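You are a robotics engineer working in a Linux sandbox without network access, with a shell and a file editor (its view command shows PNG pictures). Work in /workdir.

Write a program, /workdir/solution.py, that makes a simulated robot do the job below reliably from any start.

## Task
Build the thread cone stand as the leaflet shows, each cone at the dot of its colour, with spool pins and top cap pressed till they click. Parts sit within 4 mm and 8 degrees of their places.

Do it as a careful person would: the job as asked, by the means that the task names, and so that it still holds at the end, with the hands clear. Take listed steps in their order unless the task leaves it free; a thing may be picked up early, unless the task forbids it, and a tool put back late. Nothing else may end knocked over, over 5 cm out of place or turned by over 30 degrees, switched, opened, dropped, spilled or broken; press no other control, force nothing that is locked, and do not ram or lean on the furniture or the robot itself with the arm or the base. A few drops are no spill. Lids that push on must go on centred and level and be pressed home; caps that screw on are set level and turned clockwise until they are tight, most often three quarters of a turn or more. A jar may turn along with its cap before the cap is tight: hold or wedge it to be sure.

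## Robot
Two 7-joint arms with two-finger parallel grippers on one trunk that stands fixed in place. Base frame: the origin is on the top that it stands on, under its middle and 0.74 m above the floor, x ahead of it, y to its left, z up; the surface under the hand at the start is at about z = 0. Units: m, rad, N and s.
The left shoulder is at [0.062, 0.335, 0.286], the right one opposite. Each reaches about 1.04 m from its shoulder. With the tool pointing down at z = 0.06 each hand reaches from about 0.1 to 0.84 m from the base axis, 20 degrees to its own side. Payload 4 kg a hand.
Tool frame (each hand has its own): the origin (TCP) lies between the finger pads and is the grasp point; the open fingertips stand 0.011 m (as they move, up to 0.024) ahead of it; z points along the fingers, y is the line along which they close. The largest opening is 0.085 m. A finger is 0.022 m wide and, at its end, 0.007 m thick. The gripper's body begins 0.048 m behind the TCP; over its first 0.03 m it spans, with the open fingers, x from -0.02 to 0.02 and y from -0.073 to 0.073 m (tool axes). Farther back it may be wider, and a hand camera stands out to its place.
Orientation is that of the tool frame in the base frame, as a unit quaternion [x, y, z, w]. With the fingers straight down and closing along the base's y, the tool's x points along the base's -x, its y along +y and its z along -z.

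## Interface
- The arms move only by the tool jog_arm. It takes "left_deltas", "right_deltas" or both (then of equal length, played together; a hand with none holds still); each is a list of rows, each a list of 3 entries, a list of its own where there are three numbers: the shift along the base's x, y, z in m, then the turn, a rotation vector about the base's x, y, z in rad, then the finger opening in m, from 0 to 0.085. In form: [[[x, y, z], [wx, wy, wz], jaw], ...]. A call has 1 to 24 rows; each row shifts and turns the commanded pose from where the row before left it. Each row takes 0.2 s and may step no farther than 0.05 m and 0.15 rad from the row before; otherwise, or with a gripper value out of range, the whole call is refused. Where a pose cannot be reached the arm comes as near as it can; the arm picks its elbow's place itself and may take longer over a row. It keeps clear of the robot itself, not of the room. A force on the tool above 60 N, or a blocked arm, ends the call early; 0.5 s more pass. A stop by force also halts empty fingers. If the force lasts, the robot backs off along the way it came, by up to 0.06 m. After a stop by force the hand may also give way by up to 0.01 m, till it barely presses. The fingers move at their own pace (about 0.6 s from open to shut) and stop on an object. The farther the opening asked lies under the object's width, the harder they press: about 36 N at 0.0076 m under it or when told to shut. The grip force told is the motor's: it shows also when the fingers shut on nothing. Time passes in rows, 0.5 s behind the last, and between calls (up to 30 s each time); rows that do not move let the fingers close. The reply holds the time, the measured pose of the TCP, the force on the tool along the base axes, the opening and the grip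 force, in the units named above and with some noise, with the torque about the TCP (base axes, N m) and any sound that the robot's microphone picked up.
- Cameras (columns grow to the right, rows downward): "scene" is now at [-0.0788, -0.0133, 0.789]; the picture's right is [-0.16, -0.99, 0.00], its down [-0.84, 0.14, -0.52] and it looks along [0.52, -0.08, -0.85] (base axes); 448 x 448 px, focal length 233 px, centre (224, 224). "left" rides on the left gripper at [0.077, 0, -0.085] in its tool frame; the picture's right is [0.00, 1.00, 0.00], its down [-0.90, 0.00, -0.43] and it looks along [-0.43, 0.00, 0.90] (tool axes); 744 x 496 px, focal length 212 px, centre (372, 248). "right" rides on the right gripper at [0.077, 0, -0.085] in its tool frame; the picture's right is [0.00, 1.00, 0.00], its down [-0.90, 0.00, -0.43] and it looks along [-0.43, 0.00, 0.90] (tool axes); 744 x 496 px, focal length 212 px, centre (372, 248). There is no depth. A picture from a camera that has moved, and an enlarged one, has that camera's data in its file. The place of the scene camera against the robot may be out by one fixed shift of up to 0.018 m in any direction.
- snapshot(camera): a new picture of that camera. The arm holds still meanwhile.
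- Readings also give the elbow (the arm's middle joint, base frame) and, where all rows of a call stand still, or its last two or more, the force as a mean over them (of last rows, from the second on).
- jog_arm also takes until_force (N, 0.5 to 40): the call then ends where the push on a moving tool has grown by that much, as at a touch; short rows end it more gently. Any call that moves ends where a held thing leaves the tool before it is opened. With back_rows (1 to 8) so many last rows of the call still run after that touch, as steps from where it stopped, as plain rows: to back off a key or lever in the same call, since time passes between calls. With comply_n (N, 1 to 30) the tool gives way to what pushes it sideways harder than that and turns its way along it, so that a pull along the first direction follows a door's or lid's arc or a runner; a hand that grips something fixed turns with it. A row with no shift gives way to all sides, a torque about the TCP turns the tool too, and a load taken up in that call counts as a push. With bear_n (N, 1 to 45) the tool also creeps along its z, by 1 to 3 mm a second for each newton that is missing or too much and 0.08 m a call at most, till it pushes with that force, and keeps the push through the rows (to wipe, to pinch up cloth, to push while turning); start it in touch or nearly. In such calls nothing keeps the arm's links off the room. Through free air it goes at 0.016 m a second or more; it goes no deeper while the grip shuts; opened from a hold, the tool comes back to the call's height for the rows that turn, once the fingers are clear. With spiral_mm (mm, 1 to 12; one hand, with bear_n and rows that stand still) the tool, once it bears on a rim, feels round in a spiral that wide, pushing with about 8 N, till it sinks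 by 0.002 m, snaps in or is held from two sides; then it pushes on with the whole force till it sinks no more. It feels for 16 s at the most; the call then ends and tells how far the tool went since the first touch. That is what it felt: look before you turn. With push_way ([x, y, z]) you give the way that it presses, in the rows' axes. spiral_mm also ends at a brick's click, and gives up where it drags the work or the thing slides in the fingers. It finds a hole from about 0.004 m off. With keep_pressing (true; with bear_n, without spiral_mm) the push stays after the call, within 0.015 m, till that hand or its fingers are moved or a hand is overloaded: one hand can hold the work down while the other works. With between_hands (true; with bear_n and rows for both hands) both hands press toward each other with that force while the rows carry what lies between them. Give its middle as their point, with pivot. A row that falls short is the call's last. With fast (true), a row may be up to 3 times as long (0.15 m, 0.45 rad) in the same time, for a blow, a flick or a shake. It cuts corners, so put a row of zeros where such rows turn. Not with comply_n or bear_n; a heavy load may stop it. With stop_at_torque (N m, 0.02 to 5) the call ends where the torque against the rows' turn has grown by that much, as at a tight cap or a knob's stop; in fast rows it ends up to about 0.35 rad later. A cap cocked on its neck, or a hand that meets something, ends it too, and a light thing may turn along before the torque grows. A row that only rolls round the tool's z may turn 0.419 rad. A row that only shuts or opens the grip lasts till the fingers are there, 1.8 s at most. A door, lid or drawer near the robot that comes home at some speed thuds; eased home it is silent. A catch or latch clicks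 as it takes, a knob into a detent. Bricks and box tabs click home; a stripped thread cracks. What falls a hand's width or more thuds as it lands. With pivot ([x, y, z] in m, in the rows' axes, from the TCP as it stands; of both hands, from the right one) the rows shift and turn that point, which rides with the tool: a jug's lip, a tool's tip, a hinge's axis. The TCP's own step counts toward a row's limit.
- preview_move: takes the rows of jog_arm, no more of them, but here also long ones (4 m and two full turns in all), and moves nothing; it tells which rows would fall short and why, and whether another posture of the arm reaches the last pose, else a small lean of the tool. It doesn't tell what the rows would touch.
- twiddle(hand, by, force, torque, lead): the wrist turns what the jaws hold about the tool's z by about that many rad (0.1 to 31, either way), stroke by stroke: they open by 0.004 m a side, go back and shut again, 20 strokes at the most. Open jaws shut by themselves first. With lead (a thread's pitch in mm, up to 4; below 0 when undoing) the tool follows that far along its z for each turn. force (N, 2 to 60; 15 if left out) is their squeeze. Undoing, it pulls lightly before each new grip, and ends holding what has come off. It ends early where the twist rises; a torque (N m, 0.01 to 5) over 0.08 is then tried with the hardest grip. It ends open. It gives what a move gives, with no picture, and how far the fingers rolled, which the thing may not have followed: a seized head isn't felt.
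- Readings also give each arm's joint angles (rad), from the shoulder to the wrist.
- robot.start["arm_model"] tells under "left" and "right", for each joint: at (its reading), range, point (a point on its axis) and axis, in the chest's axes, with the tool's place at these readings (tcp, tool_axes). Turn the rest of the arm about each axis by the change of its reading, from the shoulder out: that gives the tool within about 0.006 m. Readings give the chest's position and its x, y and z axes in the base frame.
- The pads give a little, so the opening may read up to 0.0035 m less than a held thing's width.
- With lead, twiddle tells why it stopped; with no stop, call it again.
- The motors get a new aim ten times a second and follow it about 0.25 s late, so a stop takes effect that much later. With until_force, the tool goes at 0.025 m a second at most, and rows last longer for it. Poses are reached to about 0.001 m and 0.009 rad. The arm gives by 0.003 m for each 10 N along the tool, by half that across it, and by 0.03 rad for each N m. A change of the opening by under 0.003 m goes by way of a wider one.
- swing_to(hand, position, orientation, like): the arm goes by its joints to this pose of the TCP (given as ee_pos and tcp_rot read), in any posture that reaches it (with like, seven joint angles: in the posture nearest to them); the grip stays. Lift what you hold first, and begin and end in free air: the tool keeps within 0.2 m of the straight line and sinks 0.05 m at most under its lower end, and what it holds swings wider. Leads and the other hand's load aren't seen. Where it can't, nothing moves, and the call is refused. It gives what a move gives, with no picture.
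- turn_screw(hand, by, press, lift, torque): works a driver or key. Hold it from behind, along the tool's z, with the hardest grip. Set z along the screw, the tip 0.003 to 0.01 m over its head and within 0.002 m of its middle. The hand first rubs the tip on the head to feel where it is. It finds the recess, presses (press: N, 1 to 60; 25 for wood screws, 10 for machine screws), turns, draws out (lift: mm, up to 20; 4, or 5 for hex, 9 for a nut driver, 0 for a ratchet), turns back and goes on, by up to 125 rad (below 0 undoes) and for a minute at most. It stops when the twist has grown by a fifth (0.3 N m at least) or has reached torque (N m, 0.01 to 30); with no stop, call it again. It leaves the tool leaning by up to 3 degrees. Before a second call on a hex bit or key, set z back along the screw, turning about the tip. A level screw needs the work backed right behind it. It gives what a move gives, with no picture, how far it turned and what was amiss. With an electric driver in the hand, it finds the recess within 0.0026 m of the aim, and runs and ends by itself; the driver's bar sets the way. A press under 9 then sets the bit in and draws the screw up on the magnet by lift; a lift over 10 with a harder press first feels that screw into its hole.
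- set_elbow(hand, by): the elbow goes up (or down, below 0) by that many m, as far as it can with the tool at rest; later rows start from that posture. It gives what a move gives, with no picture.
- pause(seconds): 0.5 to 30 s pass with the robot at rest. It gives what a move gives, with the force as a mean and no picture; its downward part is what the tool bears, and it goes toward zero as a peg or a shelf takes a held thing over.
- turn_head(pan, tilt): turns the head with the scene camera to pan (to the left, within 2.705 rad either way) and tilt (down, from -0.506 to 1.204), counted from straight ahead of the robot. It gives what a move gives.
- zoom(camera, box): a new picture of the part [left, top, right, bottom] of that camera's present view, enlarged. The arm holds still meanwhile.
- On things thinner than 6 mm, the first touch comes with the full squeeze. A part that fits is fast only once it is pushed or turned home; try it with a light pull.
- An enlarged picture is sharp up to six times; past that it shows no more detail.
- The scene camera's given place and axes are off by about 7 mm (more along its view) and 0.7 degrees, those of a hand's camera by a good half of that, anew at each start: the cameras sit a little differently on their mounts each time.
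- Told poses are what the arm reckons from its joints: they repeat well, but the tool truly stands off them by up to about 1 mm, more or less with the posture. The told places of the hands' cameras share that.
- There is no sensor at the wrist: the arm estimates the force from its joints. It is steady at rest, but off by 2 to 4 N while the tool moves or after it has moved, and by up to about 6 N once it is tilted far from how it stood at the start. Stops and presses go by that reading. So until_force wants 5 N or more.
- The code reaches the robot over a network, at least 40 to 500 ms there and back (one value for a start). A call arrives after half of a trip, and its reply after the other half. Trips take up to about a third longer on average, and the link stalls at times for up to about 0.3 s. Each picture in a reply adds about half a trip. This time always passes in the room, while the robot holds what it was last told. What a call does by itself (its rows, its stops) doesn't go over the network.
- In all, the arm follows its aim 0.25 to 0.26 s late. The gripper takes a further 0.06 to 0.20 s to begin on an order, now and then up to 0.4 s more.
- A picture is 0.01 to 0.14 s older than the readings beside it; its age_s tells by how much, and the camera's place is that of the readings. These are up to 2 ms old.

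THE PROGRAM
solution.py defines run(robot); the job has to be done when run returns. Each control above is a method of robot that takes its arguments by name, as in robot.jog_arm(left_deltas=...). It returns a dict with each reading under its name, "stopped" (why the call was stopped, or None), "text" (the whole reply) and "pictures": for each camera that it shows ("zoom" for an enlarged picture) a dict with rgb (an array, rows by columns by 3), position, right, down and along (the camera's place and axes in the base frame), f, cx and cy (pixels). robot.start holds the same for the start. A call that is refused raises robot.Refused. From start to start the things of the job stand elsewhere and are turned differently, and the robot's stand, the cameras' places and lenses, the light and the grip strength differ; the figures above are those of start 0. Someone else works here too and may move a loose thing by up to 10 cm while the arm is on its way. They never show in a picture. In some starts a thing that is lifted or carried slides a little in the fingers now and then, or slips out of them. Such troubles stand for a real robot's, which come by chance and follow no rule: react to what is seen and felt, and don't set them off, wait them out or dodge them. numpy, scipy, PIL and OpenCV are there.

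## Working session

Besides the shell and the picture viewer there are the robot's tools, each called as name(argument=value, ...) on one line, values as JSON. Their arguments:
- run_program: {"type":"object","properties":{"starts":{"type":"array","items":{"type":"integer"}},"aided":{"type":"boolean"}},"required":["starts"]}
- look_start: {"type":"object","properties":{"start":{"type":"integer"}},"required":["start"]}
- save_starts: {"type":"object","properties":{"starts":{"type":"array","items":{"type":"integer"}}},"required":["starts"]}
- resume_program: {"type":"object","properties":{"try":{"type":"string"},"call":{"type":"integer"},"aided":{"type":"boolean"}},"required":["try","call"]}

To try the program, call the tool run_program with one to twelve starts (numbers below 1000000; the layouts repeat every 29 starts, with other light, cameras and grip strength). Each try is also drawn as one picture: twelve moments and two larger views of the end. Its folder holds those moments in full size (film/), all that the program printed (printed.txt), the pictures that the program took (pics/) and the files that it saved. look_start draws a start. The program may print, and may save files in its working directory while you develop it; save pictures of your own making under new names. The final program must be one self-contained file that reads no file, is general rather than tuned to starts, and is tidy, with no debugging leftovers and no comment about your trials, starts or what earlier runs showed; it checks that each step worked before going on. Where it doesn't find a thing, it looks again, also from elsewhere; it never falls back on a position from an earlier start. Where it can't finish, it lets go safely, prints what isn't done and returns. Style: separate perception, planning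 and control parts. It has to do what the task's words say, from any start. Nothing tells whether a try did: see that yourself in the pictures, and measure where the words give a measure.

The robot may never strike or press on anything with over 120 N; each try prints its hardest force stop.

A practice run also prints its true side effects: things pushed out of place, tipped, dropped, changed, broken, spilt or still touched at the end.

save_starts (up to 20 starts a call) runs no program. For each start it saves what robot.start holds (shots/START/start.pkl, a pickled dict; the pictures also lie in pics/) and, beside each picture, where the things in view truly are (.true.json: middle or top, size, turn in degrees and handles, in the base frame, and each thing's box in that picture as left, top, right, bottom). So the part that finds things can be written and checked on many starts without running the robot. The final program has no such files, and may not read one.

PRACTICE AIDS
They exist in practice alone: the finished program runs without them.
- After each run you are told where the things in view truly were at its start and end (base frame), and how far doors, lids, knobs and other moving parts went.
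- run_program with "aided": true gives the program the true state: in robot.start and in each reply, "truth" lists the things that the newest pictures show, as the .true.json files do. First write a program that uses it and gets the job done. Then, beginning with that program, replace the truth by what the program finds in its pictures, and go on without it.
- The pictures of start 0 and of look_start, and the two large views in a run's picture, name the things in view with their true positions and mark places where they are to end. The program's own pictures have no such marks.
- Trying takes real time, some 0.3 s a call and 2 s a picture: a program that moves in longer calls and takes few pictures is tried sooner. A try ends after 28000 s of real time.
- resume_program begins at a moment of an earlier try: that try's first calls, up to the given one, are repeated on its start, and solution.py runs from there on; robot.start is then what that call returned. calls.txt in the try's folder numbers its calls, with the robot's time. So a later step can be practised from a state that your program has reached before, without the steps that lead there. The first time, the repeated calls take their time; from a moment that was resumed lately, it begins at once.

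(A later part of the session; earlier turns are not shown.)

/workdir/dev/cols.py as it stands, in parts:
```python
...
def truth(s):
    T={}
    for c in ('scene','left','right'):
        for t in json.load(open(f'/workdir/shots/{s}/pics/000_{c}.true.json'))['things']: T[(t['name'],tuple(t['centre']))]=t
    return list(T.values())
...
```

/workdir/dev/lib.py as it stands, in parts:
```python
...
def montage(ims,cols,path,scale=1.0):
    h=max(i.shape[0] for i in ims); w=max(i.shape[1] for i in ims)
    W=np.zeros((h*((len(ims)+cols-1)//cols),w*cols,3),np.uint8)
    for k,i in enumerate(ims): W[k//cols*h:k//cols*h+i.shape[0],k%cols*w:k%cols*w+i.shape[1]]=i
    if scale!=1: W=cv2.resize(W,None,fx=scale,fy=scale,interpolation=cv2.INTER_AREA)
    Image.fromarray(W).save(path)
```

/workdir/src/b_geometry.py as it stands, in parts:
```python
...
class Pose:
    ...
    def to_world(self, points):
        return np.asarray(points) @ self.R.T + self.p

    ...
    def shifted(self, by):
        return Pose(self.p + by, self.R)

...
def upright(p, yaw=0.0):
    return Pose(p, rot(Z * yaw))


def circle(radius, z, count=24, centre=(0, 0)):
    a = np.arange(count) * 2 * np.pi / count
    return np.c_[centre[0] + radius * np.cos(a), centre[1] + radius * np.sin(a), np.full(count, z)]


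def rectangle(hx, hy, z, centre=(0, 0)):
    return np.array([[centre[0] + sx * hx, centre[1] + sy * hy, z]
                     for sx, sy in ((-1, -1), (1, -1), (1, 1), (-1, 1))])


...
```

```bash
cd /workdir && cat src/m_control.py dev/lib.py dev/exp_base.py dev/exp2.py dev/build.sh dev/show.py dev/cols.py
```

```text
# ======================================================================================
# Control
# ======================================================================================

OPEN = 0.085


class Trouble(Exception):
    """A step did not go as planned; the text says how."""


def between(a, b, count, spin=0.0):
    """count poses from just after a to b; spin is the part of the turn that goes round the vertical."""
    rest = rotvec_of(rot(-Z * spin) @ b.R @ a.R.T)
    return [Pose(a.p + t * (b.p - a.p), rot(Z * spin * t) @ rot(rest * t) @ a.R)
            for t in np.arange(1, count + 1) / count]


def straight(a, b, step=0.035, spin=0.0):
    """The poses, one for each row, of a straight move."""
    turn = abs(spin) + np.linalg.norm(rotvec_of(rot(-Z * spin) @ b.R @ a.R.T))
    return between(a, b, int(np.ceil(max(np.linalg.norm(b.p - a.p) / step, turn / 0.14, 1e-6))), spin)


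class Arm:
    """One arm; aim is the commanded pose of its tool."""

    def __init__(self, robot, side):
        self.robot, self.side = robot, side
        start = robot.start
        self.chain = Chain(start["arm_model"][side], Pose(start["chest position"], np.array(start["chest axes"]).T))
        self.heard = ""
        self.read(start)
        self.aim, self.opening = self.pose, OPEN

    def read(self, reply):
        side = self.side
        self.pose = Pose(reply[side + "_ee_pos"], Rotation.from_quat(reply[side + "_tcp_rot"]).as_matrix())
        self.force = np.array(reply.get(side + "_mean force", reply[side + "_ft_force"]))
        self.width = reply[side + "_gripper_width"]
        self.squeeze = reply[side + "_gripper_force"]
        self.joints = np.array(reply[side + "_joint angles"])
        self.heard += reply["text"]
        return reply["stopped"]

    def rows(self, poses, start):
        return [[(b.p - a.p).tolist(), rotvec_of(b.R @ a.R.T).tolist(), self.opening]
                for a, b in zip([start] + poses, poses)]

    def jog(self, poses, **how):
        """Runs through the poses; returns why the arm stopped early, or None."""
        for part in np.array_split(np.arange(len(poses)), -(-len(poses) // 24)):
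            chunk = [poses[i] for i in part]
            stopped = self.read(self.robot.jog_arm(**{self.side + "_deltas": self.rows(chunk, self.aim)}, **how))
            self.aim = chunk[-1]
            if stopped or "bear_n" in how:
                self.aim = Pose(self.pose.p, self.aim.R if how else self.pose.R)
            if stopped:
                return stopped
        return None

    def follow(self, poses):
        """A move through free air, eased at both ends."""
        eased = between(self.aim, poses[0], 2) + poses[1:]
        eased = eased[:-1] + between(([self.aim] + eased)[-2], eased[-1], 2) + eased[-1:]
        stopped = self.jog(eased)
        if not stopped and 0.0015 < self.miss(poses[-1]) < 0.03:
            stopped = self.correct(poses[-1])
        if stopped or self.miss(poses[-1]) > 0.004:
            self.aim = self.pose
            raise Trouble(f"the {self.side} arm did not get through: {stopped or 'it fell short'}")

    def miss(self, pose):
        return max(np.linalg.norm(pose.p - self.pose.p), 0.15 * np.linalg.norm(rotvec_of(pose.R @ self.pose.R.T)))

    def correct(self, pose):
        """Makes up what the measured pose lacks of the given one."""
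        self.aim = self.pose
        return self.jog(straight(self.aim, pose) + [pose])

    def go(self, pose, step=0.035):
        self.follow(straight(self.aim, pose, step))

    def feel(self, pose, force, step=0.004):
        """Goes toward the pose until the push has grown by force; returns whether it touched."""
        return self.jog(straight(self.aim, pose, step), until_force=force) is not None

    def grip(self, opening):
        self.opening = float(np.clip(opening, 0, OPEN))
        self.jog([self.aim] * 2)


class Eyes:
    """Takes pictures and keeps what is known of each camera."""

    def __init__(self, robot, arms):
        self.robot, self.arms = robot, arms
        self.mounts = {}
        self.lenses = {name: View(picture) for name, picture in robot.start["pictures"].items()}
        self.mat = {name: mat_colour(view.rgb) for name, view in self.lenses.items()}

    def take(self, camera, points=None, least=0.0):
        """A view from the camera, enlarged to the points where there are some."""
        if points is None:
            picture = self.robot.snapshot(camera=camera)["pictures"][camera]
            if camera == "scene":
                self.lenses[camera] = View(picture)
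        else:
            picture = self.robot.zoom(camera=camera, box=self.box(camera, points))["pictures"]["zoom"]
        view = View(picture, self.mounts.get(camera))
        view.tool = view.told @ CAMERA.inverse() if camera in self.arms else None
        if view.tool:
            view.screens.append(hand_screen(self.arms[camera].width, view.tool))
        colour = mat_colour(view.rgb)
        if points is None and colour is not None or self.mat[camera] is None:
            self.mat[camera] = colour
        view.masks = colour_masks(view, self.mat[camera])
        return view

    def box(self, camera, points):
        lens = self.lenses[camera]
        if camera in self.arms:
            lens.pose = self.arms[camera].pose @ CAMERA @ self.mounts.get(camera, Pose())
        pixels = lens.project(points)
        low, high = pixels.min(axis=0), pixels.max(axis=0)
        half = lens.size / 2 * np.clip(((high - low) / lens.size).max(), 1 / 6, 1)
        middle = np.clip((low + high) / 2, half, lens.size - half)
        return np.r_[middle - half, middle + half].tolist()


def looking_at(point, turn, distance, bias=0.2):
    """The tool's pose from which its camera sees the point, bias toward the fingers from the tool's z."""
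    return Pose(point - turn @ (CAMERA_PLACE + distance * np.array([-np.sin(bias), 0, np.cos(bias)])), turn)


def around(shape, pose, margin):
    corners = pose.to_world(shape.corners)
    return np.concatenate([corners + margin * d for d in (X, -X, Y, -Y)])


import glob, json, pickle, sys, os
for _f in sorted(glob.glob('/workdir/src/[a-y]_*.py')):
    exec(compile(open(_f).read(), _f, 'exec'))
from PIL import Image
np.set_printoptions(precision=4,suppress=True,linewidth=170)
def load_pic(path):
    p=json.load(open(path.replace('.png','.json'))); p['rgb']=np.array(Image.open(path).convert('RGB')); return p
def draw(view,items,img=None,col=(0,255,0),up=1):
    img=cv2.resize(view.rgb,None,fx=up,fy=up,interpolation=cv2.INTER_CUBIC) if img is None else img
    for shape,pose in items:
        P,_=shape.edges(pose.to_local(view.pose.p),5/view.scale(pose.p)/up)
        for u in (view.project(pose.to_world(P))+.5)*up-.5:
            if np.abs(u).max()<5000: cv2.circle(img,(int(round(u[0]*16)),int(round(u[1]*16))),12,col,-1,cv2.LINE_AA,4)
    return img
def montage(ims,cols,path,scale=1.0):
    h=max(i.shape[0] for i in ims); w=max(i.shape[1] for i in ims)
    W=np.zeros((h*((len(ims)+cols-1)//cols),w*cols,3),np.uint8)
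    for k,i in enumerate(ims): W[k//cols*h:k//cols*h+i.shape[0],k%cols*w:k%cols*w+i.shape[1]]=i
    if scale!=1: W=cv2.resize(W,None,fx=scale,fy=scale,interpolation=cv2.INTER_AREA)
    Image.fromarray(W).save(path)
import pickle
np.set_printoptions(precision=4,suppress=True,linewidth=170)
LOG=[]
def extra(a):
    keys=('time_s','left_','right_','chest','head','left joints','right joints')
    t=[l for l in a.heard.replace('time_s','\ntime_s').split('\n') if l and not l.startswith(keys)]; a.heard=''
    return t
def say(tag,a): print(tag,a.pose.p,'F',a.force,'w',a.width,a.squeeze,extra(a))
def setup(robot):
    arms={s:Arm(robot,s) for s in('left','right')}; eyes=Eyes(robot,arms); return arms,eyes
def shot(eyes,cam,tag,pts=None):
    v=eyes.take(cam,pts); LOG.append((tag,dict(position=v.told.p,right=v.told.R[:,0],down=v.told.R[:,1],along=v.told.R[:,2],f=v.f,cx=v.centre[0]+.5,cy=v.centre[1]+.5,rgb=v.rgb),eyes.mounts.get(cam) and (eyes.mounts[cam].p,eyes.mounts[cam].R))); pickle.dump(LOG,open('log.pkl','wb')); return v
def goto(a,pose,spin=None):
    if spin is None: spin=wrap(pose.yaw-a.aim.yaw)
    a.follow(straight(a.aim,pose,0.04,spin))
def run(robot):
    arms,eyes=setup(robot); L,R=arms['left'],arms['right']
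    goto(R,Pose([0.45,-0.5,0.35],DOWN))
    c=np.array([0.33,-0.12,0.024]); views=[]
    for yaw,sh in ((0,0.12),(np.pi/2,0),(np.pi,0.1),(np.pi,-0.1)):
        goto(L,looking_at(c+[0,sh,0],tool_turn(yaw),0.33,0.3)); views.append(shot(eyes,'left','cal',around(PLATE,upright(c,-1.57),0.03)))
    plate,cols=find_plate(views[0]); eyes.mounts['left'],plate=calibrate(views,plate)
    print(eyes.mounts['left'].p,rotvec_of(eyes.mounts['left'].R),plate.p,plate.yaw)
    goto(R,looking_at(np.array([0.33,-0.12,0.1]),tool_turn(1.1,0.95),0.42,0.3))
    T=tool_turn(np.pi/2)
    def job(tag,shape,pose,Tp,h,op,seat,entry,press,target,off=(0,0,0),Tq=T,high=0.26):
        L.opening=op; L.go(L.aim.at_height(high))
        goto(L,Pose([*pose.p[:2],high],Tp)); L.go(looking_at(pose.to_world(shape.middle),Tp,0.17+shape.height,0.35))
        v=shot(eyes,'left',tag,around(shape,pose,0.01))
        f=fit_shape(shape,pose,[v],[0.002,0.002,0.0005,0,0,0.03]); print(tag,f.pose.p,f.pose.yaw,round(f.support,2),f.shown); pose=f.pose
        g=Pose(pose.p+[0,0,h],Tp); L.go(g.shifted([0,0,0.06])); L.go(g); L.grip(0); say('grip',L)
        held=L.pose.inverse()@Pose(pose.p+Tp[:,1]*((L.pose.p-pose.p)@Tp[:,1]),pose.R)
        L.go(L.aim.at_height(high))
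        want=seat@held.inverse(); want=Pose(seat.p-Tq@held.p,Tq)
        goto(L,want.at_height(high)); peek=want.shifted([0,0,entry+0.02]-0.02*Tq[:,0]); L.go(peek)
        tshape,tpose=target
        v=shot(eyes,'left',tag+'held',np.r_[around(shape,L.aim@held,0.008),[seat.p+[0,0,entry]+0.012*d for d in (X,-X,Y,-Y)]])
        f=fit_shape(shape,v.tool@held,[v],[0.0007,0.0007,0.002,0.003,0.01,0.01],axes=v.tool.R,pivot=v.tool.p); h2=v.tool.inverse()@f.pose
        print(' held',held.p,'->',h2.p,rotvec_of(h2.R@held.R.T),round(f.support,2),round(f.shown,2),'tool',v.tool.p-L.pose.p)
        ft=fit_shape(tshape,tpose,[v],[0.0015,0.0015,0,0,0,0],screens=[(shape,f.pose)]); print(' target',ft.pose.p-tpose.p,round(ft.support,2),round(ft.shown,2))
        shot(eyes,'right',tag+'side',np.r_[around(shape,L.aim@held,0.008),[seat.p]])
        want=Pose(seat.p+ft.pose.p-tpose.p+off-Tq@h2.p,Tq)
        hover=want.shifted([0,0,entry+0.004]); L.go(hover); e=[L.pose.p-hover.p]
        for i in range(2): L.correct(hover); e.append(L.pose.p-hover.p)
        print(' align',*[(x*1000).round(1) for x in e])
        t=L.feel(want.shifted([0,0,-0.003]),6,0.0015); print(' feel',t,((L.pose.p-want.p)*1000).round(1),L.force,[x[:20] for x in extra(L)])
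        s=L.jog([L.aim]*10,bear_n=press); print(' bear',s,((L.pose.p-want.p)*1000).round(1),L.force,extra(L))
        shot(eyes,'right',tag+'seated',around(shape,seat,0.02))
        L.go(L.aim.shifted([0,0,0.0]),) if 0 else None
        L.grip(min(0.085,L.width+0.016)); L.go(L.aim.shifted([0,0,0.07])); say(' up',L)
    P=lambda x,z:plate@Pose([x,0,z])
    for y,hx,off in ((0.005,-0.118,(0,0,0)),(-0.045,-0.048,(0.0012,0,0))):
        job('pin',PIN,upright([0.451,y,0.013]),T,0.077,0.04,P(hx,0.006),0.012,22,(PLATE,plate),off,high=0.2)
    for p,hx,off in (((0.255,0.198),-0.118,(0,0,0)),((0.284,0.117),-0.048,(0,0.0015,0))):
        job('holder',HOLDER,upright([*p,0.006]),T,0.029,0.06,P(hx,0.018),0.063,5,(PIN,P(hx,0.006)),off,high=0.2)
    for p,hx,off in (((0.43,0.066,0.006),-0.048,(0,0,0)),((0.414,0.259,0),-0.118,(0,0.003,0))):
        job('cone',CONE,upright(p),T,0.095,0.08,P(hx,0.018),0.063,8,(HOLDER,P(hx,0.018)),off,high=0.28)
    job('lower',LOWER_MAST,upright([0.451,-0.095,0.006],-np.pi/2),T,0.107,0.04,P(0,0.018),0.026,10,(PLATE,plate),high=0.28)
    job('joiner',JOINER,upright([0.493,0.217,0.006],np.radians(-80)),tool_turn(np.radians(100)),0.045,0.05,P(0,0.100),0.023,10,(LOWER_MAST,P(0,0.018)),high=0.26)
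    job('upper',UPPER_MAST,upright([0.451,-0.145,0.006],-np.pi/2),T,0.083,0.04,P(0,0.125),0.023,10,(JOINER,P(0,0.1)),high=0.3)
    job('bar',BAR,upright([0.194,-0.06,0.006],np.radians(-75)),tool_turn(np.radians(105)),0.0255,0.05,P(0,0.21),0.018,8,(UPPER_MAST,P(0,0.125)),high=0.3)
    shot(eyes,'left','end'); shot(eyes,'right','end',around(BAR,P(0,0.14),0.06))
#!/bin/bash
# usage: build.sh [extra files...]
cd /workdir; cat src/[a-y]_*.py "$@" > solution.py; python3 -c "import ast;ast.parse(open('solution.py').read())"
from lib import *
run=sys.argv[1]; idx=[int(a) for a in sys.argv[2].split(',')] if len(sys.argv)>2 else None
cols=int(sys.argv[3]) if len(sys.argv)>3 else 3; sc=float(sys.argv[4]) if len(sys.argv)>4 else 0.6
L=pickle.load(open(glob.glob(f'/workdir/runs/{run}*/log.pkl')[0],'rb'))
print([(i,l[0]) for i,l in enumerate(L)])
if idx: montage([L[i][1]['rgb'] for i in idx],cols,'/workdir/m1.png',sc)
from lib import *
def truth(s):
    T={}
    for c in ('scene','left','right'):
        for t in json.load(open(f'/workdir/shots/{s}/pics/000_{c}.true.json'))['things']: T[(t['name'],tuple(t['centre']))]=t
    return list(T.values())
def mat_colour(rgb):
    a=cv2.blur(rgb,(3,3)).astype(np.float32)+4; r,g,b=a[...,0],a[...,1],a[...,2]
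    m=(r>1.15*g)&(b>0.98*g)&(r<1.8*g)&(b<1.35*g)&(r>50)
    return np.median(a[m],axis=0),m.sum()
if __name__=='__main__':
  S={}
  for s in range(20):
    d=pickle.load(open(f'/workdir/shots/{s}/start.pkl','rb')); T=truth(s); line=f'{s} '
    for c in ('scene','left','right'):
        v=View(d['pictures'][c]); mc,n=mat_colour(v.rgb); line+=f' {mc.astype(int)}'
        if c=='scene': continue
        R=Rotation.from_quat(d[c+'_tcp_rot']).as_matrix(); tool=Pose(d[c+'_ee_pos'],R)
        if s<3: print((tool.inverse()@v.told).p,(tool.inverse()@v.told).axis)
        v.screens=[hand_screen(0.085,tool)]
        for t in T:
            if t['name'] in('spool pin','lower mast','upper mast'): continue
            P=np.array([t['centre']])
            if not v.shows(P,margin=10)[0]: continue
            u=v.project(P)[0].round().astype(int); rr=max(1,int(v.scale(P[0])*min(t['size'][:2])*0.3))
            px=v.rgb[u[1]-rr:u[1]+rr+1,u[0]-rr:u[0]+rr+1].reshape(-1,3)+4.0
            S.setdefault(t['name'],[]).append(np.log(np.median(px,axis=0)/mc))
    print(line)
  for k,a in S.items():
    a=np.array(a); f=np.c_[a.mean(1),a[:,0]-a[:,1],a[:,2]-a[:,1]]
    print(k,len(a),'L,rg,bg',*[np.percentile(f[:,i],[3,25,50,75,97]).round(2) for i in range(3)])
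  d=pickle.load(open(f'/workdir/shots/1/start.pkl','rb')); ims=[]
  v=View(d['pictures']['right']); tool=Pose(d['right_ee_pos'],Rotation.from_quat(d['right_tcp_rot']).as_matrix())
  mc,_=mat_colour(v.rgb)
  for n,(x,y) in dict(table=(200,100),table2=(270,260),floor=(60,100),plate=(450,140),cap=(364,45),cap2=(364,38),rack=(445,198),leaf=(470,275),wall=(500,470),grip=(370,450),pad=(283,310),dotY=(602,95),dotR=(555,95),dotG=(490,96),dotB=(443,96)).items():
    a=np.log((v.rgb[y-1:y+2,x-1:x+2].reshape(-1,3).mean(0)+4)/mc); print(n,np.round([a.mean(),a[0]-a[1],a[2]-a[1]],2),end='; ')
  sc=hand_screen(0.085,tool); yy,xx=np.mgrid[0:496:4,0:744:4]; px=np.c_[xx.ravel(),yy.ravel()]
  hid=~v.shows(v.on_level(px,0),[sc],-5); im=v.rgb.copy(); im[px[hid,1],px[hid,0]]=(0,255,0); ims.append(im[230:,100:644])
  p=load_pic('/workdir/runs/004_start0/pics/026_left.png'); v=View(p); tool=v.told@Pose([0.077,0,-0.0843],np.array([[0,1,0],[-.9026,0,-.4305],[-.4305,0,.9026]]).T).inverse()
  hid=~v.shows(v.on_level(px,0),[hand_screen(0,tool)],-5); im=v.rgb.copy(); im[px[hid,1],px[hid,0]]=(0,255,0); ims.append(im[230:,100:644])
  montage(ims,2,'/workdir/m1.png')
```

View /workdir/start0/pics/000_scene.png

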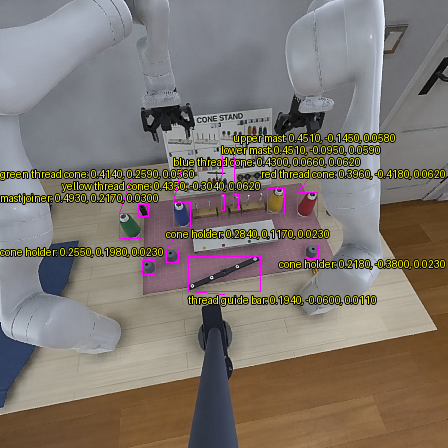

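View /workdir/start0/pics/000_left.png

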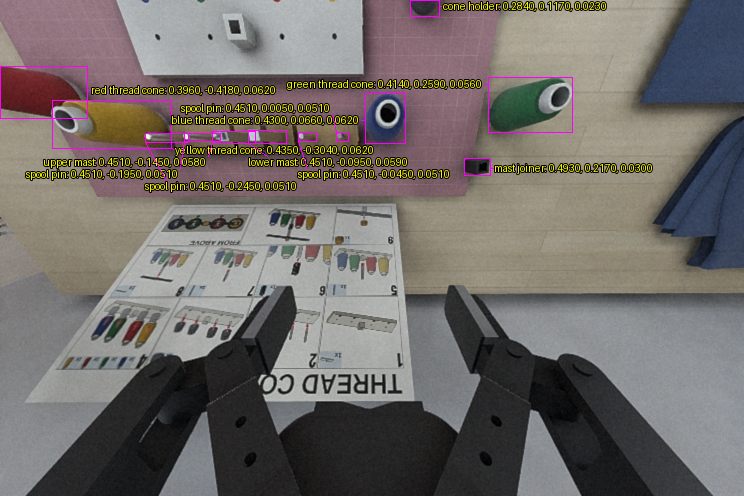

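```bash
cd /workdir && cat dev/dims.py | head -70; python3 - <<'E'
import json
d=json.load(open('shots/0/pics/000_scene.true.json'))
for t in d['things']: print(t)
print([k for k in d])
E
ls shots/0 shots/0/pics runs/008_start0; cat runs/008_start0/printed.txt | head -80
```

```text
from lib import *
from scipy.spatial import cKDTree
def logviews(run):
    L=pickle.load(open(glob.glob(f'/workdir/runs/{run}*/log.pkl')[0],'rb'))
    out=[]
    for tag,p,m in L:
        v=View(p,Pose(*m) if m else None); v.tool=v.told@CAMERA.inverse(); out.append(v)
    return out
def fit_dims(make,d0,items,names,sd=0.0007,rounds=4):
    """items: (view, pose, spread)"""
    d0=np.array(d0); d=d0.copy(); poses=[fit_shape(make(d),p,[v],s).pose for v,p,s in items]
    for it in range(rounds):
        obs=[]
        for (v,_,s),p in zip(items,poses):
            e=EdgeSearch(v,make(d),p,p.p,0.002,()); st,pl=e.peaks(); w=[0.0007,0.0004,0.00025,0.0002][min(it,3)]*e.scale+1
            m=st*np.exp(-.5*(pl/w)**2); j=m.argmax(1); r=np.arange(len(j)); k=m[r,j]>0.3
            obs.append(((e.pixels+e.normal*pl[r,j][:,None])[k],e.normal[k]))
        def P(x,i):
            q=x[len(d):].reshape(-1,6)[i]*items[i][2]; p=poses[i]; return Pose(p.p+q[:3],rot(q[3:])@p.R)
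        def res(x):
            sh=make(d0+x[:len(d)]*sd); out=[x]
            for i,((v,_,s),(px,n)) in enumerate(zip(items,obs)):
                p=P(x,i); A,T=sh.edges(p.to_local(v.pose.p),0.0002); A=p.to_world(A); a=v.project(A); t=v.project(A+1e-4*T@p.R.T)-a
                t/=np.linalg.norm(t,axis=1,keepdims=True)+1e-12; nn=t[:,::-1]*[1,-1]
                _,j=cKDTree(a).query(px,k=8); dd=((a[j]-px[:,None])*nn[j]).sum(2); c=np.abs((nn[j]*n[:,None]).sum(2))
                b=(np.abs(dd)+30*(1-c)+0.1*np.linalg.norm(a[j]-px[:,None],axis=2)).argmin(1); r=np.arange(len(b))
                out.append(dd[r,b]*np.sign((nn[j][r,b]*n).sum(1))/0.7)
            return np.concatenate(out)
        s=least_squares(res,np.r_[(d-d0)/sd,np.zeros(6*len(items))],loss='cauchy',max_nfev=8,diff_step=None)
        d=d0+s.x[:len(d)]*sd; poses=[P(s.x,i) for i in range(len(items))]
    print(' '.join(f'{n}={x*1000:.2f}' for n,x in zip(names.split(),d)),[round(fit_shape(make(d),p,[v],np.array(s)*.2).support,2) for (v,_,s),p in zip(items,poses)])
    return make(d),poses
if __name__=='__main__':
    V=logviews('008'); M=V[5].told.inverse()@V[5].pose
    Z5=lambda n:View(load_pic(f'/workdir/runs/005_start0/pics/{n}_zoom.png'),M)
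    for v in V: v.screens=[]
    S=np.array([.002,.002,.001,.004,.004,.004]); SS=np.array([.004,.004,.004,.006,.006,.006])
    def held(i,w,z):
        V[i].screens=[hand_screen(w,V[i].tool)]; return (V[i],upright(V[i].tool.to_world([0,0,z]),-np.pi/2),np.array([.001,.001,.002,.01,.01,.01]))
    ims=[]
    def show(sh,ps,items,k): ims.append(draw(items[k][0],[(sh,ps[k])]))
    it=[(V[12],upright([.255,.198,.006]),S),(V[16],upright([.283,.117,.006]),S),(Z5('020'),upright([.283,.117,.006]),S),(Z5('023'),upright([.283,.117,.006]),S),held(13,.04,.028),held(17,.04,.028)]
    sh,ps=fit_dims(lambda d:Shape([turned([(d[0],0),(d[1],0.034)])],rings=[(d[2],0.034,0,0)]),[.0202,.0163,.0048],it,'r0 r1 bore'); show(sh,ps,it,1)
    it=[(V[20],upright([.43,.066,.006]),S),(V[24],upright([.414,.259,0]),S),(Z5('009'),upright([.43,.066,.006]),S),held(21,.046,.095),held(25,.046,.095)]
    sh,ps=fit_dims(lambda d:Shape([turned([(d[0],d[1]),(d[2],d[3]),(d[4],d[5]),(d[6],d[7])]),turned([(d[8],0),(d[9],0.112)])],rings=[(d[10],0.112,0,0)]),[.0275,.008,.0295,.013,.0215,.094,.0195,.098,.025,.0128,.010],it,'r z r z r z r z rt0 rt1 bore',sd=.0015); show(sh,ps,it,2); show(sh,ps,it,3)
    it=[(V[4],upright([.451,.005,.013]),S),(V[8],upright([.451,-.045,.013]),S),held(5,.009,.077),held(9,.009,.077),(V[6],upright(V[5].tool.to_world([0,0,.077])),SS),(V[10],upright(V[9].tool.to_world([0,0,.077])),SS),(Z5('008'),upright([.451,-.045,.013]),S)]
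    sh,ps=fit_dims(lambda d:Shape([turned([(d[0],0.012),(d[0],d[1]),(d[2],0.075)],rims=(0,2)),turned([(d[3],0.0),(d[4],d[5]),(d[4],0.013)],rims=(0,))]),[.0045,.071,.003,.002,.003,.002],it,'r zc rtop rtip rs zs'); show(sh,ps,it,2)
    it=[(V[32],upright([.4925,.2175,.006],-1.396),S),(Z5('028'),upright([.4925,.2175,.006],-1.396),S),held(33,.02,.044),(V[37],upright([.331,-.12,.107],-1.57),S)]
    sh,ps=fit_dims(lambda d:Shape([block(d[0],d[0],0,.048)],lines=outline(rectangle(d[1],d[1],.048))),[.01,.0062],it,'half bore')
    it=[(V[36],upright([.451,-.145,.006],-1.57),S),held(37,.012,.083),(Z5('007'),upright([.451,-.145,.006],-1.57),S),(Z5('014'),upright([.451,-.145,.006],-1.57),S)]
    sh,ps=fit_dims(lambda d:Shape([block(d[0],d[0],0,d[1]),block(d[2],d[2],.084,d[3]),turned([(d[4],.093),(d[4],d[5]),(d[6],.103)],rims=(2,))]),[.006,.085,.0042,.094,.003,.101,.002],it,'half zs tenon zt peg zp rp'); show(sh,ps,it,1)
    it=[(V[40],upright([.194,-.06,.006],-1.31),S),(Z5('034'),upright([.194,-.06,.006],-1.31),S),(Z5('035'),upright([.194,-.06,.006],-1.31),S),(Z5('038'),upright([.194,-.06,.006],-1.31),S)]
    sh,ps=fit_dims(lambda d:Shape([block(d[0],d[1],0,.01),block(.132,d[2],d[3],d[4])],rings=[(r,d[4],x,0) for x in HOLES_X for r in d[5:7]],lines=outline(rectangle(d[7],d[7],.01))),[.012,.011,.008,.0005,.0095,.0055,.003,.0047],it,'hx hy arm z0 z1 ring hole sq')
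    pl=upright([.33,-.12,.006],-np.pi/2); Z4=lambda n:View(load_pic(f'/workdir/runs/004_start0/pics/{n}_zoom.png'),M)
    it=[(View(pickle.load(open('/workdir/runs/008_start0/log.pkl','rb'))[i][1],M),pl,S) for i in range(4)]+[(Z4('010'),pl,S),(Z4('023'),pl,S)]
    sh,ps=fit_dims(lambda d:Shape([block(d[0],d[1],0,.018,(0,d[2])),block(d[3],d[3],.017,.044)],rings=[(r,.018,x,y) for x in (-.118,-d[8],d[8],.118) for r,y in((d[4],0),(d[5],d[6]))],lines=outline(rectangle(d[7],d[7],.044))),[.156,.044,-.003,.012,.0034,.0066,-.039,.0064,.048],it,'hx hy cy sock hole dot doty sq inner')
    bd=upright([.356,-.12,.0],-np.pi/2)
    v=View(load_pic('/workdir/runs/004_start0/pics/026_left.png'),M); print('mat',bd.to_local(v.on_level([(24,193),(683,186)],.006)))
    it=[(View(load_pic(f'/workdir/runs/004_start0/pics/{n}_left.png'),M),bd,S) for n in('005','013','016')]+[(Z5('015'),bd,S),(Z5('006'),bd,S)]
    sh,ps=fit_dims(lambda d:Shape([block(d[0],d[1],0,.006)]+[block(h,d[2],.005,d[6],(s*x,.095)) for s in(-1,1) for h,x in((d[3],.025),(d[4],d[5]))]),[.33,.17,.018,.02,.045,.095,.026],it,'hx hy by bx1 bx2 cx top',sd=.004); show(sh,ps,it,0)
    fs=sorted(glob.glob('/workdir/runs/006_start0/pics/*zoom.png'))
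    g=[cv2.resize(draw(View(load_pic(f)),[(hand_shape(85),Pose([.25,.05,.2],tool_turn(y)))]),(372,372)) for f,y in zip(fs,(0,1.57))]
    ims.append(np.hstack(g)); montage(ims,3,'/workdir/m1.png',0.68)
{'name': 'cone holder', 'centre': [0.255, 0.198, 0.023], 'size': [0.04, 0.04, 0.034], 'yaw': -165.0, 'tilt': 0, 'foot_top_z': [0.006, 0.04], 'box': [142, 260, 155, 274]}
{'name': 'yellow thread cone', 'centre': [0.435, -0.304, 0.062], 'size': [0.059, 0.059, 0.112], 'yaw': 163.0, 'tilt': 0, 'foot_top_z': [0.006, 0.118], 'box': [267, 188, 284, 213]}
{'name': 'cone holder', 'centre': [0.284, 0.117, 0.023], 'size': [0.04, 0.04, 0.034], 'yaw': 88.0, 'tilt': 0, 'foot_top_z': [0.006, 0.04], 'box': [166, 249, 178, 262]}
{'name': 'red thread cone', 'centre': [0.396, -0.418, 0.062], 'size': [0.059, 0.059, 0.112], 'yaw': -90.0, 'tilt': 0, 'foot_top_z': [0.006, 0.118], 'box': [297, 192, 317, 217]}
{'name': 'cone holder', 'centre': [0.378, -0.53, 0.017], 'size': [0.04, 0.04, 0.034], 'yaw': -156.0, 'tilt': 0, 'foot_top_z': [0.0, 0.034]}
{'name': 'green thread cone', 'centre': [0.414, 0.259, 0.056], 'size': [0.059, 0.059, 0.112], 'yaw': -50.0, 'tilt': 0, 'foot_top_z': [0.0, 0.112], 'box': [119, 213, 141, 238]}
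{'name': 'cone holder', 'centre': [0.218, -0.38, 0.023], 'size': [0.04, 0.04, 0.034], 'yaw': -178.0, 'tilt': 0, 'foot_top_z': [0.006, 0.04], 'box': [305, 245, 318, 258]}
{'name': 'blue thread cone', 'centre': [0.43, 0.066, 0.062], 'size': [0.059, 0.059, 0.112], 'yaw': -82.0, 'tilt': 0, 'foot_top_z': [0.006, 0.118], 'box': [173, 202, 190, 227]}
{'name': 'lower mast', 'centre': [0.451, -0.095, 0.059], 'size': [0.012, 0.012, 0.105], 'yaw': -90.0, 'tilt': 0, 'foot_top_z': [0.006, 0.111], 'box': [221, 194, 224, 210]}
{'name': 'mast joiner', 'centre': [0.493, 0.217, 0.03], 'size': [0.02, 0.02, 0.048], 'yaw': -80.0, 'tilt': 0, 'foot_top_z': [0.006, 0.054], 'box': [138, 204, 148, 216]}
{'name': 'upper mast', 'centre': [0.451, -0.145, 0.058], 'size': [0.012, 0.012, 0.103], 'yaw': -90.0, 'tilt': 0, 'foot_top_z': [0.006, 0.109], 'box': [233, 194, 238, 209]}
{'name': 'thread guide bar', 'centre': [0.194, -0.06, 0.011], 'size': [0.264, 0.022, 0.01], 'yaw': -75.0, 'tilt': 0, 'foot_top_z': [0.006, 0.016], 'box': [188, 256, 260, 291]}
{'name': 'spool pin', 'centre': [0.451, 0.005, 0.051], 'size': [0.009, 0.009, 0.075], 'yaw': -90.0, 'tilt': 0, 'foot_top_z': [0.013, 0.088]}
{'name': 'spool pin', 'centre': [0.451, -0.045, 0.051], 'size': [0.009, 0.009, 0.075], 'yaw': -90.0, 'tilt': 0, 'foot_top_z': [0.013, 0.088]}
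{'name': 'spool pin', 'centre': [0.451, -0.195, 0.051], 'size': [0.009, 0.009, 0.075], 'yaw': -90.0, 'tilt': 0, 'foot_top_z': [0.013, 0.088]}
{'name': 'spool pin', 'centre': [0.451, -0.245, 0.051], 'size': [0.009, 0.009, 0.075], 'yaw': -90.0, 'tilt': 0, 'foot_top_z': [0.013, 0.088]}
['time_s', 'things']
runs/008_start0:
calls.txt
film
film.png
log.pkl
pics
printed.txt
solution.py

shots/0:
pics
start.pkl

shots/0/pics:
000_left.json
000_left.png
000_left.true.json
000_right.json
000_right.png
000_right.true.json
000_scene.json
000_scene.png
000_scene.true.json
[ 0.0014  0.0019 -0.0024] [ 0.0063 -0.0013  0.0037] [ 0.33   -0.1198  0.006 ] -1.5695739512708882
pin [0.4503 0.0056 0.0133] -1.3376941030510592e-07 0.7 1.0
grip [0.4503 0.0049 0.0907] F [-0.35  1.33  1.14] w 0.009 35.5 []
 held [-0.0008 -0.0001  0.0774] -> [-0.001   0.0001  0.0762] [ 0.0008 -0.0022 -0.    ] 0.61 0.87 tool [-0.0002  0.0003 -0.    ]
 target [ 0.  0. -0.] 0.55 0.21
 align [ 0.6 -0.7  0.3] [-0.4  0.3  0.3] [-0.4  0.2  0.1]
 feel True [0.6 0.1 6.4] [-0.9  0.7  0.6] ['stopped in row 9 (le']
 bear None [ 0.9 -2.2 -4.5] [-2.38  1.37 15.33] ['heard: snap']
 up [ 0.3309 -0.0048  0.1534] F [-0.4 -0.7 -0.3] w 0.0257 0.0 []
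pin [ 0.4503 -0.0443  0.0132] 1.094726372522263e-07 0.61 1.0
grip [ 0.4499 -0.0445  0.0903] F [-0.78  0.86  0.86] w 0.009 35.6 []
 held [-0.0001  0.0001  0.0771] -> [-0.0002  0.0002  0.0758] [ 0.0027  0.0002 -0.0001] 0.65 0.86 tool [-0.0004  0.0002 -0.    ]
 target [-0.0004  0.0008 -0.    ] 0.5 0.23
 align [-0.1 -0.7 -0.1] [0.1 0.  0.1] [0.1 0.  0.1]
 feel True [-0.2  0.   6. ] [-1.2 -0.3  0.8] ['stopped in row 10 (l']
 bear None [-0.1 -2.6 -3.6] [-2.74  2.83 16.09] ['heard: snap']
 up [ 0.3309 -0.0739  0.1542] F [-1.5 -0.1 -2.3] w 0.0257 0.1 []
holder [0.2544 0.1982 0.0078] 6.628264045211969e-07 0.33 1.0
grip [0.2546 0.1983 0.0369] F [-0.82  0.86  2.4 ] w 0.0394 35.6 []
 held [ 0.0002 -0.0001  0.0291] -> [0.0006 0.0003 0.0279] [ 0.0019 -0.0156  0.0002] 0.59 0.93 tool [ 0.      0.0001 -0.0002]
 target [ 0.0006 -0.0013 -0.    ] 0.72 0.49
 align [ 0.3  0.3 -1.1] [-0.1 -0.8  0.4] [-0.1  0.8 -0.2]
 feel True [0.1 0.6 3.3] [-0.5  1.5  0.4] ['stopped in row 22 (l']
 bear None [0.1 0.6 3.3] [-1.02  2.    4.9 ] []
 up [ 0.3311 -0.002   0.1252] F [-1.   0.5 -0.4] w 0.0562 0.1 []
holder [0.2825 0.1176 0.0064] 8.663183305962655e-07 0.27 1.0
grip [0.2827 0.1175 0.0357] F [-1.07  0.45  0.59] w 0.0402 35.6 []
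 held [0.0001 0.     0.0293] -> [0.0005 0.0002 0.0271] [ 0.0012 -0.0138  0.0001] 0.55 0.95 tool [-0.0003  0.0003 -0.0002]
 target [ 0.0004 -0.0011 -0.    ] 0.82 0.5
 align [-0.4 -0.2  0.2] [ 0.7 -0.2  0.3] [-0.4 -0.   0.3]
 feel True [-0.4 -0.   2.6] [-0.7  0.5  1.4] ['stopped in row 22 (l']
 bear None [-0.3 -0.1  2.6] [-1.45  1.36  4.84] []
 up [ 0.3298 -0.0711  0.1224] F [-0.6  0.9  0.7] w 0.0566 0.0 []
cone [0.4294 0.0665 0.0069] -1.5302473622545554e-08 0.64 0.9921875
grip [0.4299 0.0666 0.1024] F [-1.    0.5   0.76] w 0.046 34.9 []
 held [-0.0001  0.0001  0.0955] -> [0.0016 0.0004 0.0946] [-0.0001  0.0115  0.    ] 0.65 0.86 tool [-0.0003  0.0002 -0.0003]
 target [-0.      0.0032  0.    ] 0.59 0.47
 align [0.7 0.3 0.2] [-0.4 -0.5 -0.3] [-0.4  0.1  0.3]
 feel True [ 0.  -0.7  2.5] [-0.6  0.3  0.6] ['stopped in row 22 (l']
 bear None [ 0.3 -1.1  2.2] [-1.31 -0.55  6.41] []
 up [ 0.3304 -0.0689  0.191 ] F [-1.2  1.2  0.5] w 0.062 0.1 []
cone [0.414  0.2598 0.0008] 3.3181322160465986e-07 0.65 0.9921875
grip [0.414 0.26  0.096] F [-0.58  0.68  1.12] w 0.0464 35.6 []
 held [ 0.0006 -0.0001  0.0952] -> [0.0015 0.0001 0.0941] [ 0.0011  0.0072 -0.0001] 0.68 0.84 tool [-0.0003  0.0004  0.0001]
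 target [0.0009 0.0016 0.    ] 0.56 0.48
 align [ 0.2 -0.3  0.2] [ 0.2 -0.2  0.4] [-0.3  1.  -0.3]
 feel True [ 0.2 -0.4  2.9] [-2.2 -0.1  0.8] ['stopped in row 22 (l']
 bear None [ 0.  -1.6  2.6] [-2.17 -1.    6.16] []
 up [0.3305 0.0024 0.1901] F [-0.2  0.7 -0.1] w 0.0628 0.1 []
lower [ 0.4505 -0.0944  0.0063] -1.5727670590770382 0.74 1.0
grip [ 0.4501 -0.0938  0.113 ] F [-0.78 -0.01  1.15] w 0.0121 35.4 []
 held [ 0.0007 -0.0001  0.1067] -> [ 0.0011 -0.0001  0.106 ] [0.0027 0.0038 0.0014] 0.81 0.83 tool [ 0.0002  0.0005 -0.0002]
 target [ 0.0001  0.0005 -0.    ] 0.53 0.28
 align [-0.4 -0.  -0.4] [-0.4  0.1 -0.1] [ 0.5 -0.   0.8]
 feel True [ 0.5 -0.1  1.1] [-0.9 -1.2  1.1] ['stopped in row 22 (l']
 bear None [ 1.  -0.8  1.1] [-2.    1.54  9.17] []
 up [ 0.3304 -0.1189  0.2011] F [-0.2  0.2 -0.3] w 0.0277 0.0 []
joiner [0.4923 0.2179 0.0053] -1.3955560561933473 0.77 1.0
grip [0.4918 0.218  0.0497] F [-1.05  0.41  1.53] w 0.0199 35.7 []
 held [0.0003 0.0001 0.0444] -> [0.0001 0.0004 0.0425] [-0.0027 -0.0018  0.0031] 0.67 0.69 tool [-0.      0.0002 -0.0001]
 target [0.0004 0.0006 0.    ] 0.91 0.39
 align [ 0.1  0.8 -0.5] [-0.2 -0.4  0.4] [-0.1  0.   0.1]
 feel True [ 0.4 -0.3  1.8] [-0.2  0.8  2.6] ['stopped in row 20 (l']
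 bear None [ 0.7 -0.7  1.7] [-0.9   1.32  8.78] []
 up [ 0.3315 -0.12    0.2201] F [-0.7  0.8 -1.4] w 0.0363 0.0 []
upper [ 0.4507 -0.1446  0.0062] -1.568764753228577 0.63 1.0
grip [ 0.4511 -0.1448  0.0892] F [-1.49  0.74  0.67] w 0.0121 35.9 []
 held [-0.0002 -0.0002  0.083 ] -> [-0.0002  0.0003  0.0818] [-0.0028  0.0003  0.0044] 0.73 0.71 tool [ 0.0002  0.0004 -0.0001]
 target [0.0009 0.0006 0.    ] 0.78 0.56
 align [0.7 0.2 0.4] [-0.6 -0.7  0.2] [ 0.4  0.2 -0.1]
 feel True [ 0.4 -0.2  3.3] [-0.4  2.2  1.3] ['stopped in row 19 (l']
 bear None [ 0.8 -0.2  3.2] [-1.41  1.83  8.82] []
 up [ 0.3325 -0.12    0.2854] F [-2.  -0.2 -0.7] w 0.0277 0.1 []
bar [ 0.1939 -0.0599  0.0075] -1.313183056553522 0.87 1.0
grip [ 0.194  -0.0602  0.0326] F [-0.68  0.82  0.69] w 0.0218 35.9 []
 held [-0.0004 -0.      0.0251] -> [-0.0004  0.0003  0.025 ] [-0.0001  0.0013 -0.0013] 0.79 0.6 tool [-0.0002  0.0005 -0.0004]
 target [0. 0. 0.] 0.0 0.0
 align [-0.1 -0.   0.2] [-0.2  0.2  0.3] [ 0.9 -0.2 -0. ]
 feel True [ 0.6 -0.6  3.5] [-0.7  1.   1.7] ['stopped in row 16 (l']
 bear None [ 0.8 -1.7  3. ] [-0.79  1.11  6.44] []
```

```bash
cd /workdir/dev && cat > lay.py <<'E'
from lib import *
from cols import truth
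ims=[]
for s in range(20):
    T=truth(s); im=np.full((520,440,3),255,np.uint8)
    P=lambda x,y:(int(220-y*310),int(470-x*420*310/420*1.35)) if 0 else (int(220-y*330),int(440-x*330))
    cv2.putText(im,str(s),(5,20),0,0.7,(0,0,0),2)
    cv2.circle(im,P(0,0),int(.055*330),(90,90,90),-1)
    for y in(-.335,.335): cv2.circle(im,P(.062,y),int(.07*330),(160,160,160),-1)
    pins=[t for t in T if t['name'] in('spool pin','lower mast','upper mast')]
    lo=[t for t in T if t['name']=='lower mast']; up=[t for t in T if t['name']=='upper mast']
    line=f'{s}: '
    if lo:
        yaw=np.radians(lo[0]['yaw']); pl=upright(lo[0]['centre'],yaw); pl=pl.shifted(pl.R@[0.025,-0.121,0])
        for hx,hy,c,col in((.336,.195,(0,.026),(255,200,220)),(.155,.044,(0,-.004),(200,200,200)),(.22,.08,(0,.325),(220,220,255))):
            cv2.fillPoly(im,[np.array([P(*q[:2]) for q in pl.to_world(rectangle(hx,hy,0,c))])],col)
        line+=f'plate {pl.p[:2].round(2)} {lo[0]["yaw"]:.0f} | '
    for t in T:
        n=t['name']; c=t['centre']
        col={'yel':(220,190,0),'red':(220,0,0),'gre':(0,150,0),'blu':(0,0,220),'con':(110,110,130),'mas':(0,0,0),'top':(255,120,0)}.get(n[:3],(60,60,60))
        if n=='thread guide bar':
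            d=np.array([np.cos(np.radians(t['yaw'])),np.sin(np.radians(t['yaw']))])*.132
            cv2.line(im,P(*(c[:2]-d)),P(*(c[:2]+d)),(0,0,0),5)
        elif 'base' in n or 'board' in n or 'leaflet' in n: continue
        else: cv2.circle(im,P(*c[:2]),max(2,int(min(t['size'][:2])/2*330)),col,-1)
        if t['tilt']>1: cv2.putText(im,str(t['tilt']),P(c[0],c[1]-.03),0,0.4,(0,0,0),1)
        if n not in('spool pin','lower mast','upper mast'): line+=f"{n.split()[0][:3] if 'thread c' in n else n.split()[-1][:3]}({c[0]:.2f},{c[1]:.2f}{',T%d'%t['tilt'] if t['tilt']>1 else ''}) "
    print(line); ims.append(im[100:480])
montage(ims,5,'/workdir/m1.png',0.85)
E
python3 lay.py
```

```text
0: plate [ 0.33 -0.12] -90 | hol(0.26,0.20) yel(0.43,-0.30) hol(0.28,0.12) red(0.40,-0.42) hol(0.38,-0.53) gre(0.41,0.26) hol(0.22,-0.38) blu(0.43,0.07) joi(0.49,0.22) bar(0.19,-0.06) 
1: plate [0.33 0.08] -90 | hol(0.23,0.34) yel(0.47,-0.15) hol(0.49,0.42) red(0.41,-0.29,T7) hol(0.13,0.14) gre(0.34,0.41) hol(0.15,-0.21,T12) blu(0.50,0.28) joi(0.44,0.31) bar(0.22,0.08) 
2: plate [ 0.33 -0.02] -90 | hol(0.34,0.20) yel(0.50,-0.29) hol(0.41,0.09) red(0.40,-0.43) hol(0.08,-0.22) gre(0.40,0.29) hol(0.24,-0.39) blu(0.43,0.18) joi(0.17,-0.09) bar(0.18,0.08) 
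3: plate [0.33 0.03] -90 | hol(0.08,0.06) yel(0.41,-0.19) hol(0.19,0.31) red(0.39,-0.29) hol(0.29,-0.30) gre(0.38,0.39,T10) hol(0.48,-0.32,T16) blu(0.50,0.26) joi(0.15,0.15) bar(0.22,0.12) 
4: plate [0.33 0.08] -90 | hol(0.29,0.30) yel(0.51,-0.15) hol(0.26,0.37) red(0.42,-0.25) hol(0.51,0.03) gre(0.40,0.44,T9) hol(0.15,-0.04,T11) blu(0.44,0.27) joi(0.41,0.05) bar(0.24,0.00) 
5: plate [ 0.33 -0.02] -90 | hol(0.28,0.24) yel(0.47,-0.22) hol(0.19,0.26) red(0.34,-0.38,T10) hol(0.50,-0.31) gre(0.38,0.31) hol(0.22,-0.29) blu(0.47,0.18) joi(0.20,0.08) bar(0.16,-0.07,T4) 
6: plate [0.33 0.03] -90 | hol(0.31,0.25) yel(0.43,-0.16) hol(0.09,0.10) red(0.34,-0.29) hol(0.13,0.01) gre(0.32,0.43) hol(0.20,-0.30) blu(0.50,0.24) joi(0.15,0.19) bar(0.13,-0.13,T2) 
7: plate [0.33 0.03] -90 | hol(0.33,0.36) yel(0.43,-0.29) hol(0.26,0.38,T16) red(0.34,-0.37) hol(0.17,-0.01) gre(0.41,0.33) hol(0.11,-0.17) blu(0.48,0.24) joi(0.12,0.23) bar(0.24,0.03) 
8: plate [ 0.33 -0.12] -90 | hol(0.24,0.16) yel(0.46,-0.31) hol(0.32,0.25) red(0.36,-0.57) gre(0.41,0.19) hol(0.11,-0.17) blu(0.47,0.09) joi(0.21,0.10) bar(0.22,-0.12) 
9: plate [ 0.33 -0.02] -90 | hol(0.24,0.07) yel(0.46,-0.25) hol(0.33,0.30) red(0.28,-0.40) hol(0.19,-0.26) gre(0.41,0.28) hol(0.51,-0.09) blu(0.47,0.18) joi(0.20,0.27) bar(0.14,0.06,T6) 
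10: plate [ 0.33 -0.02] -90 | hol(0.32,0.33,T13) yel(0.47,-0.23) hol(0.18,0.01) red(0.37,-0.32) hol(0.26,-0.42) gre(0.34,0.25) hol(0.26,-0.23) blu(0.45,0.21) joi(0.40,0.40) bar(0.18,-0.23) 
11: plate [ 0.33 -0.02] -90 | hol(0.06,0.13) yel(0.43,-0.25) hol(0.23,0.19) red(0.40,-0.38,T8) hol(0.07,-0.07) gre(0.36,0.34,T11) hol(0.20,-0.19) blu(0.47,0.18) joi(0.39,0.22) bar(0.41,-0.05) 
12: plate [ 0.57 -0.02] 0 | hol(0.22,-0.11,T13) yel(0.76,0.16) hol(0.55,-0.18) red(0.87,0.05) hol(0.95,0.11) gre(0.25,0.07) hol(0.71,-0.32) blu(0.37,0.13) joi(0.48,-0.22) bar(0.51,-0.10) 
13: plate [0.33 0.08] -90 | hol(0.32,0.30) yel(0.48,-0.17) hol(0.48,0.44,T10) red(0.35,-0.33,T96) hol(0.35,-0.17) gre(0.40,0.36) hol(0.15,-0.15,T10) blu(0.48,0.26) joi(0.21,0.34) bar(0.21,0.11) 
14: plate [ 0.33 -0.02] -90 | hol(0.29,0.20) yel(0.50,-0.28) hol(0.28,0.27) red(0.34,-0.34) hol(0.11,-0.08) gre(0.41,0.31) hol(0.29,-0.21) blu(0.49,0.18) joi(0.39,0.18) bar(0.22,-0.02) 
15: plate [ 0.57 -0.02] 0 | hol(0.47,-0.15) yel(0.75,0.14) hol(0.25,-0.02) red(0.94,0.03,T8) hol(0.84,-0.10) gre(0.26,0.07) hol(0.59,-0.15) blu(0.36,0.12) joi(0.17,-0.11) bar(0.65,-0.26) 
16: plate [ 0.57 -0.02] 0 | hol(0.55,-0.14) yel(0.75,0.13) hol(0.32,0.02) red(0.89,0.01) hol(0.67,-0.12) gre(0.17,0.11) hol(0.79,0.03) blu(0.34,0.14) joi(0.70,0.05) bar(0.43,-0.28) 
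17: plate [0.62 0.03] 0 | hol(0.54,-0.20) yel(0.85,0.18) hol(0.53,0.20) red(0.88,0.03) hol(0.86,-0.18) gre(0.26,0.11,T9) hol(0.60,-0.20) blu(0.42,0.15) joi(0.63,0.11) bar(0.62,-0.08) 
18: plate [ 0.33 -0.02] -90 | hol(0.24,0.25) yel(0.51,-0.28) hol(0.36,0.40) red(0.35,-0.33) hol(0.43,-0.24) gre(0.41,0.28) hol(0.50,-0.14) blu(0.44,0.16) joi(0.51,0.26) bar(0.17,-0.09,T5) 
19: plate [0.62 0.03] 0 | hol(0.26,0.10) yel(0.87,0.19) hol(0.59,-0.06) red(0.95,0.03) hol(0.58,0.21) gre(0.34,0.09) hol(0.69,-0.21) blu(0.44,0.13) joi(0.58,-0.20) bar(0.37,-0.12) 
```

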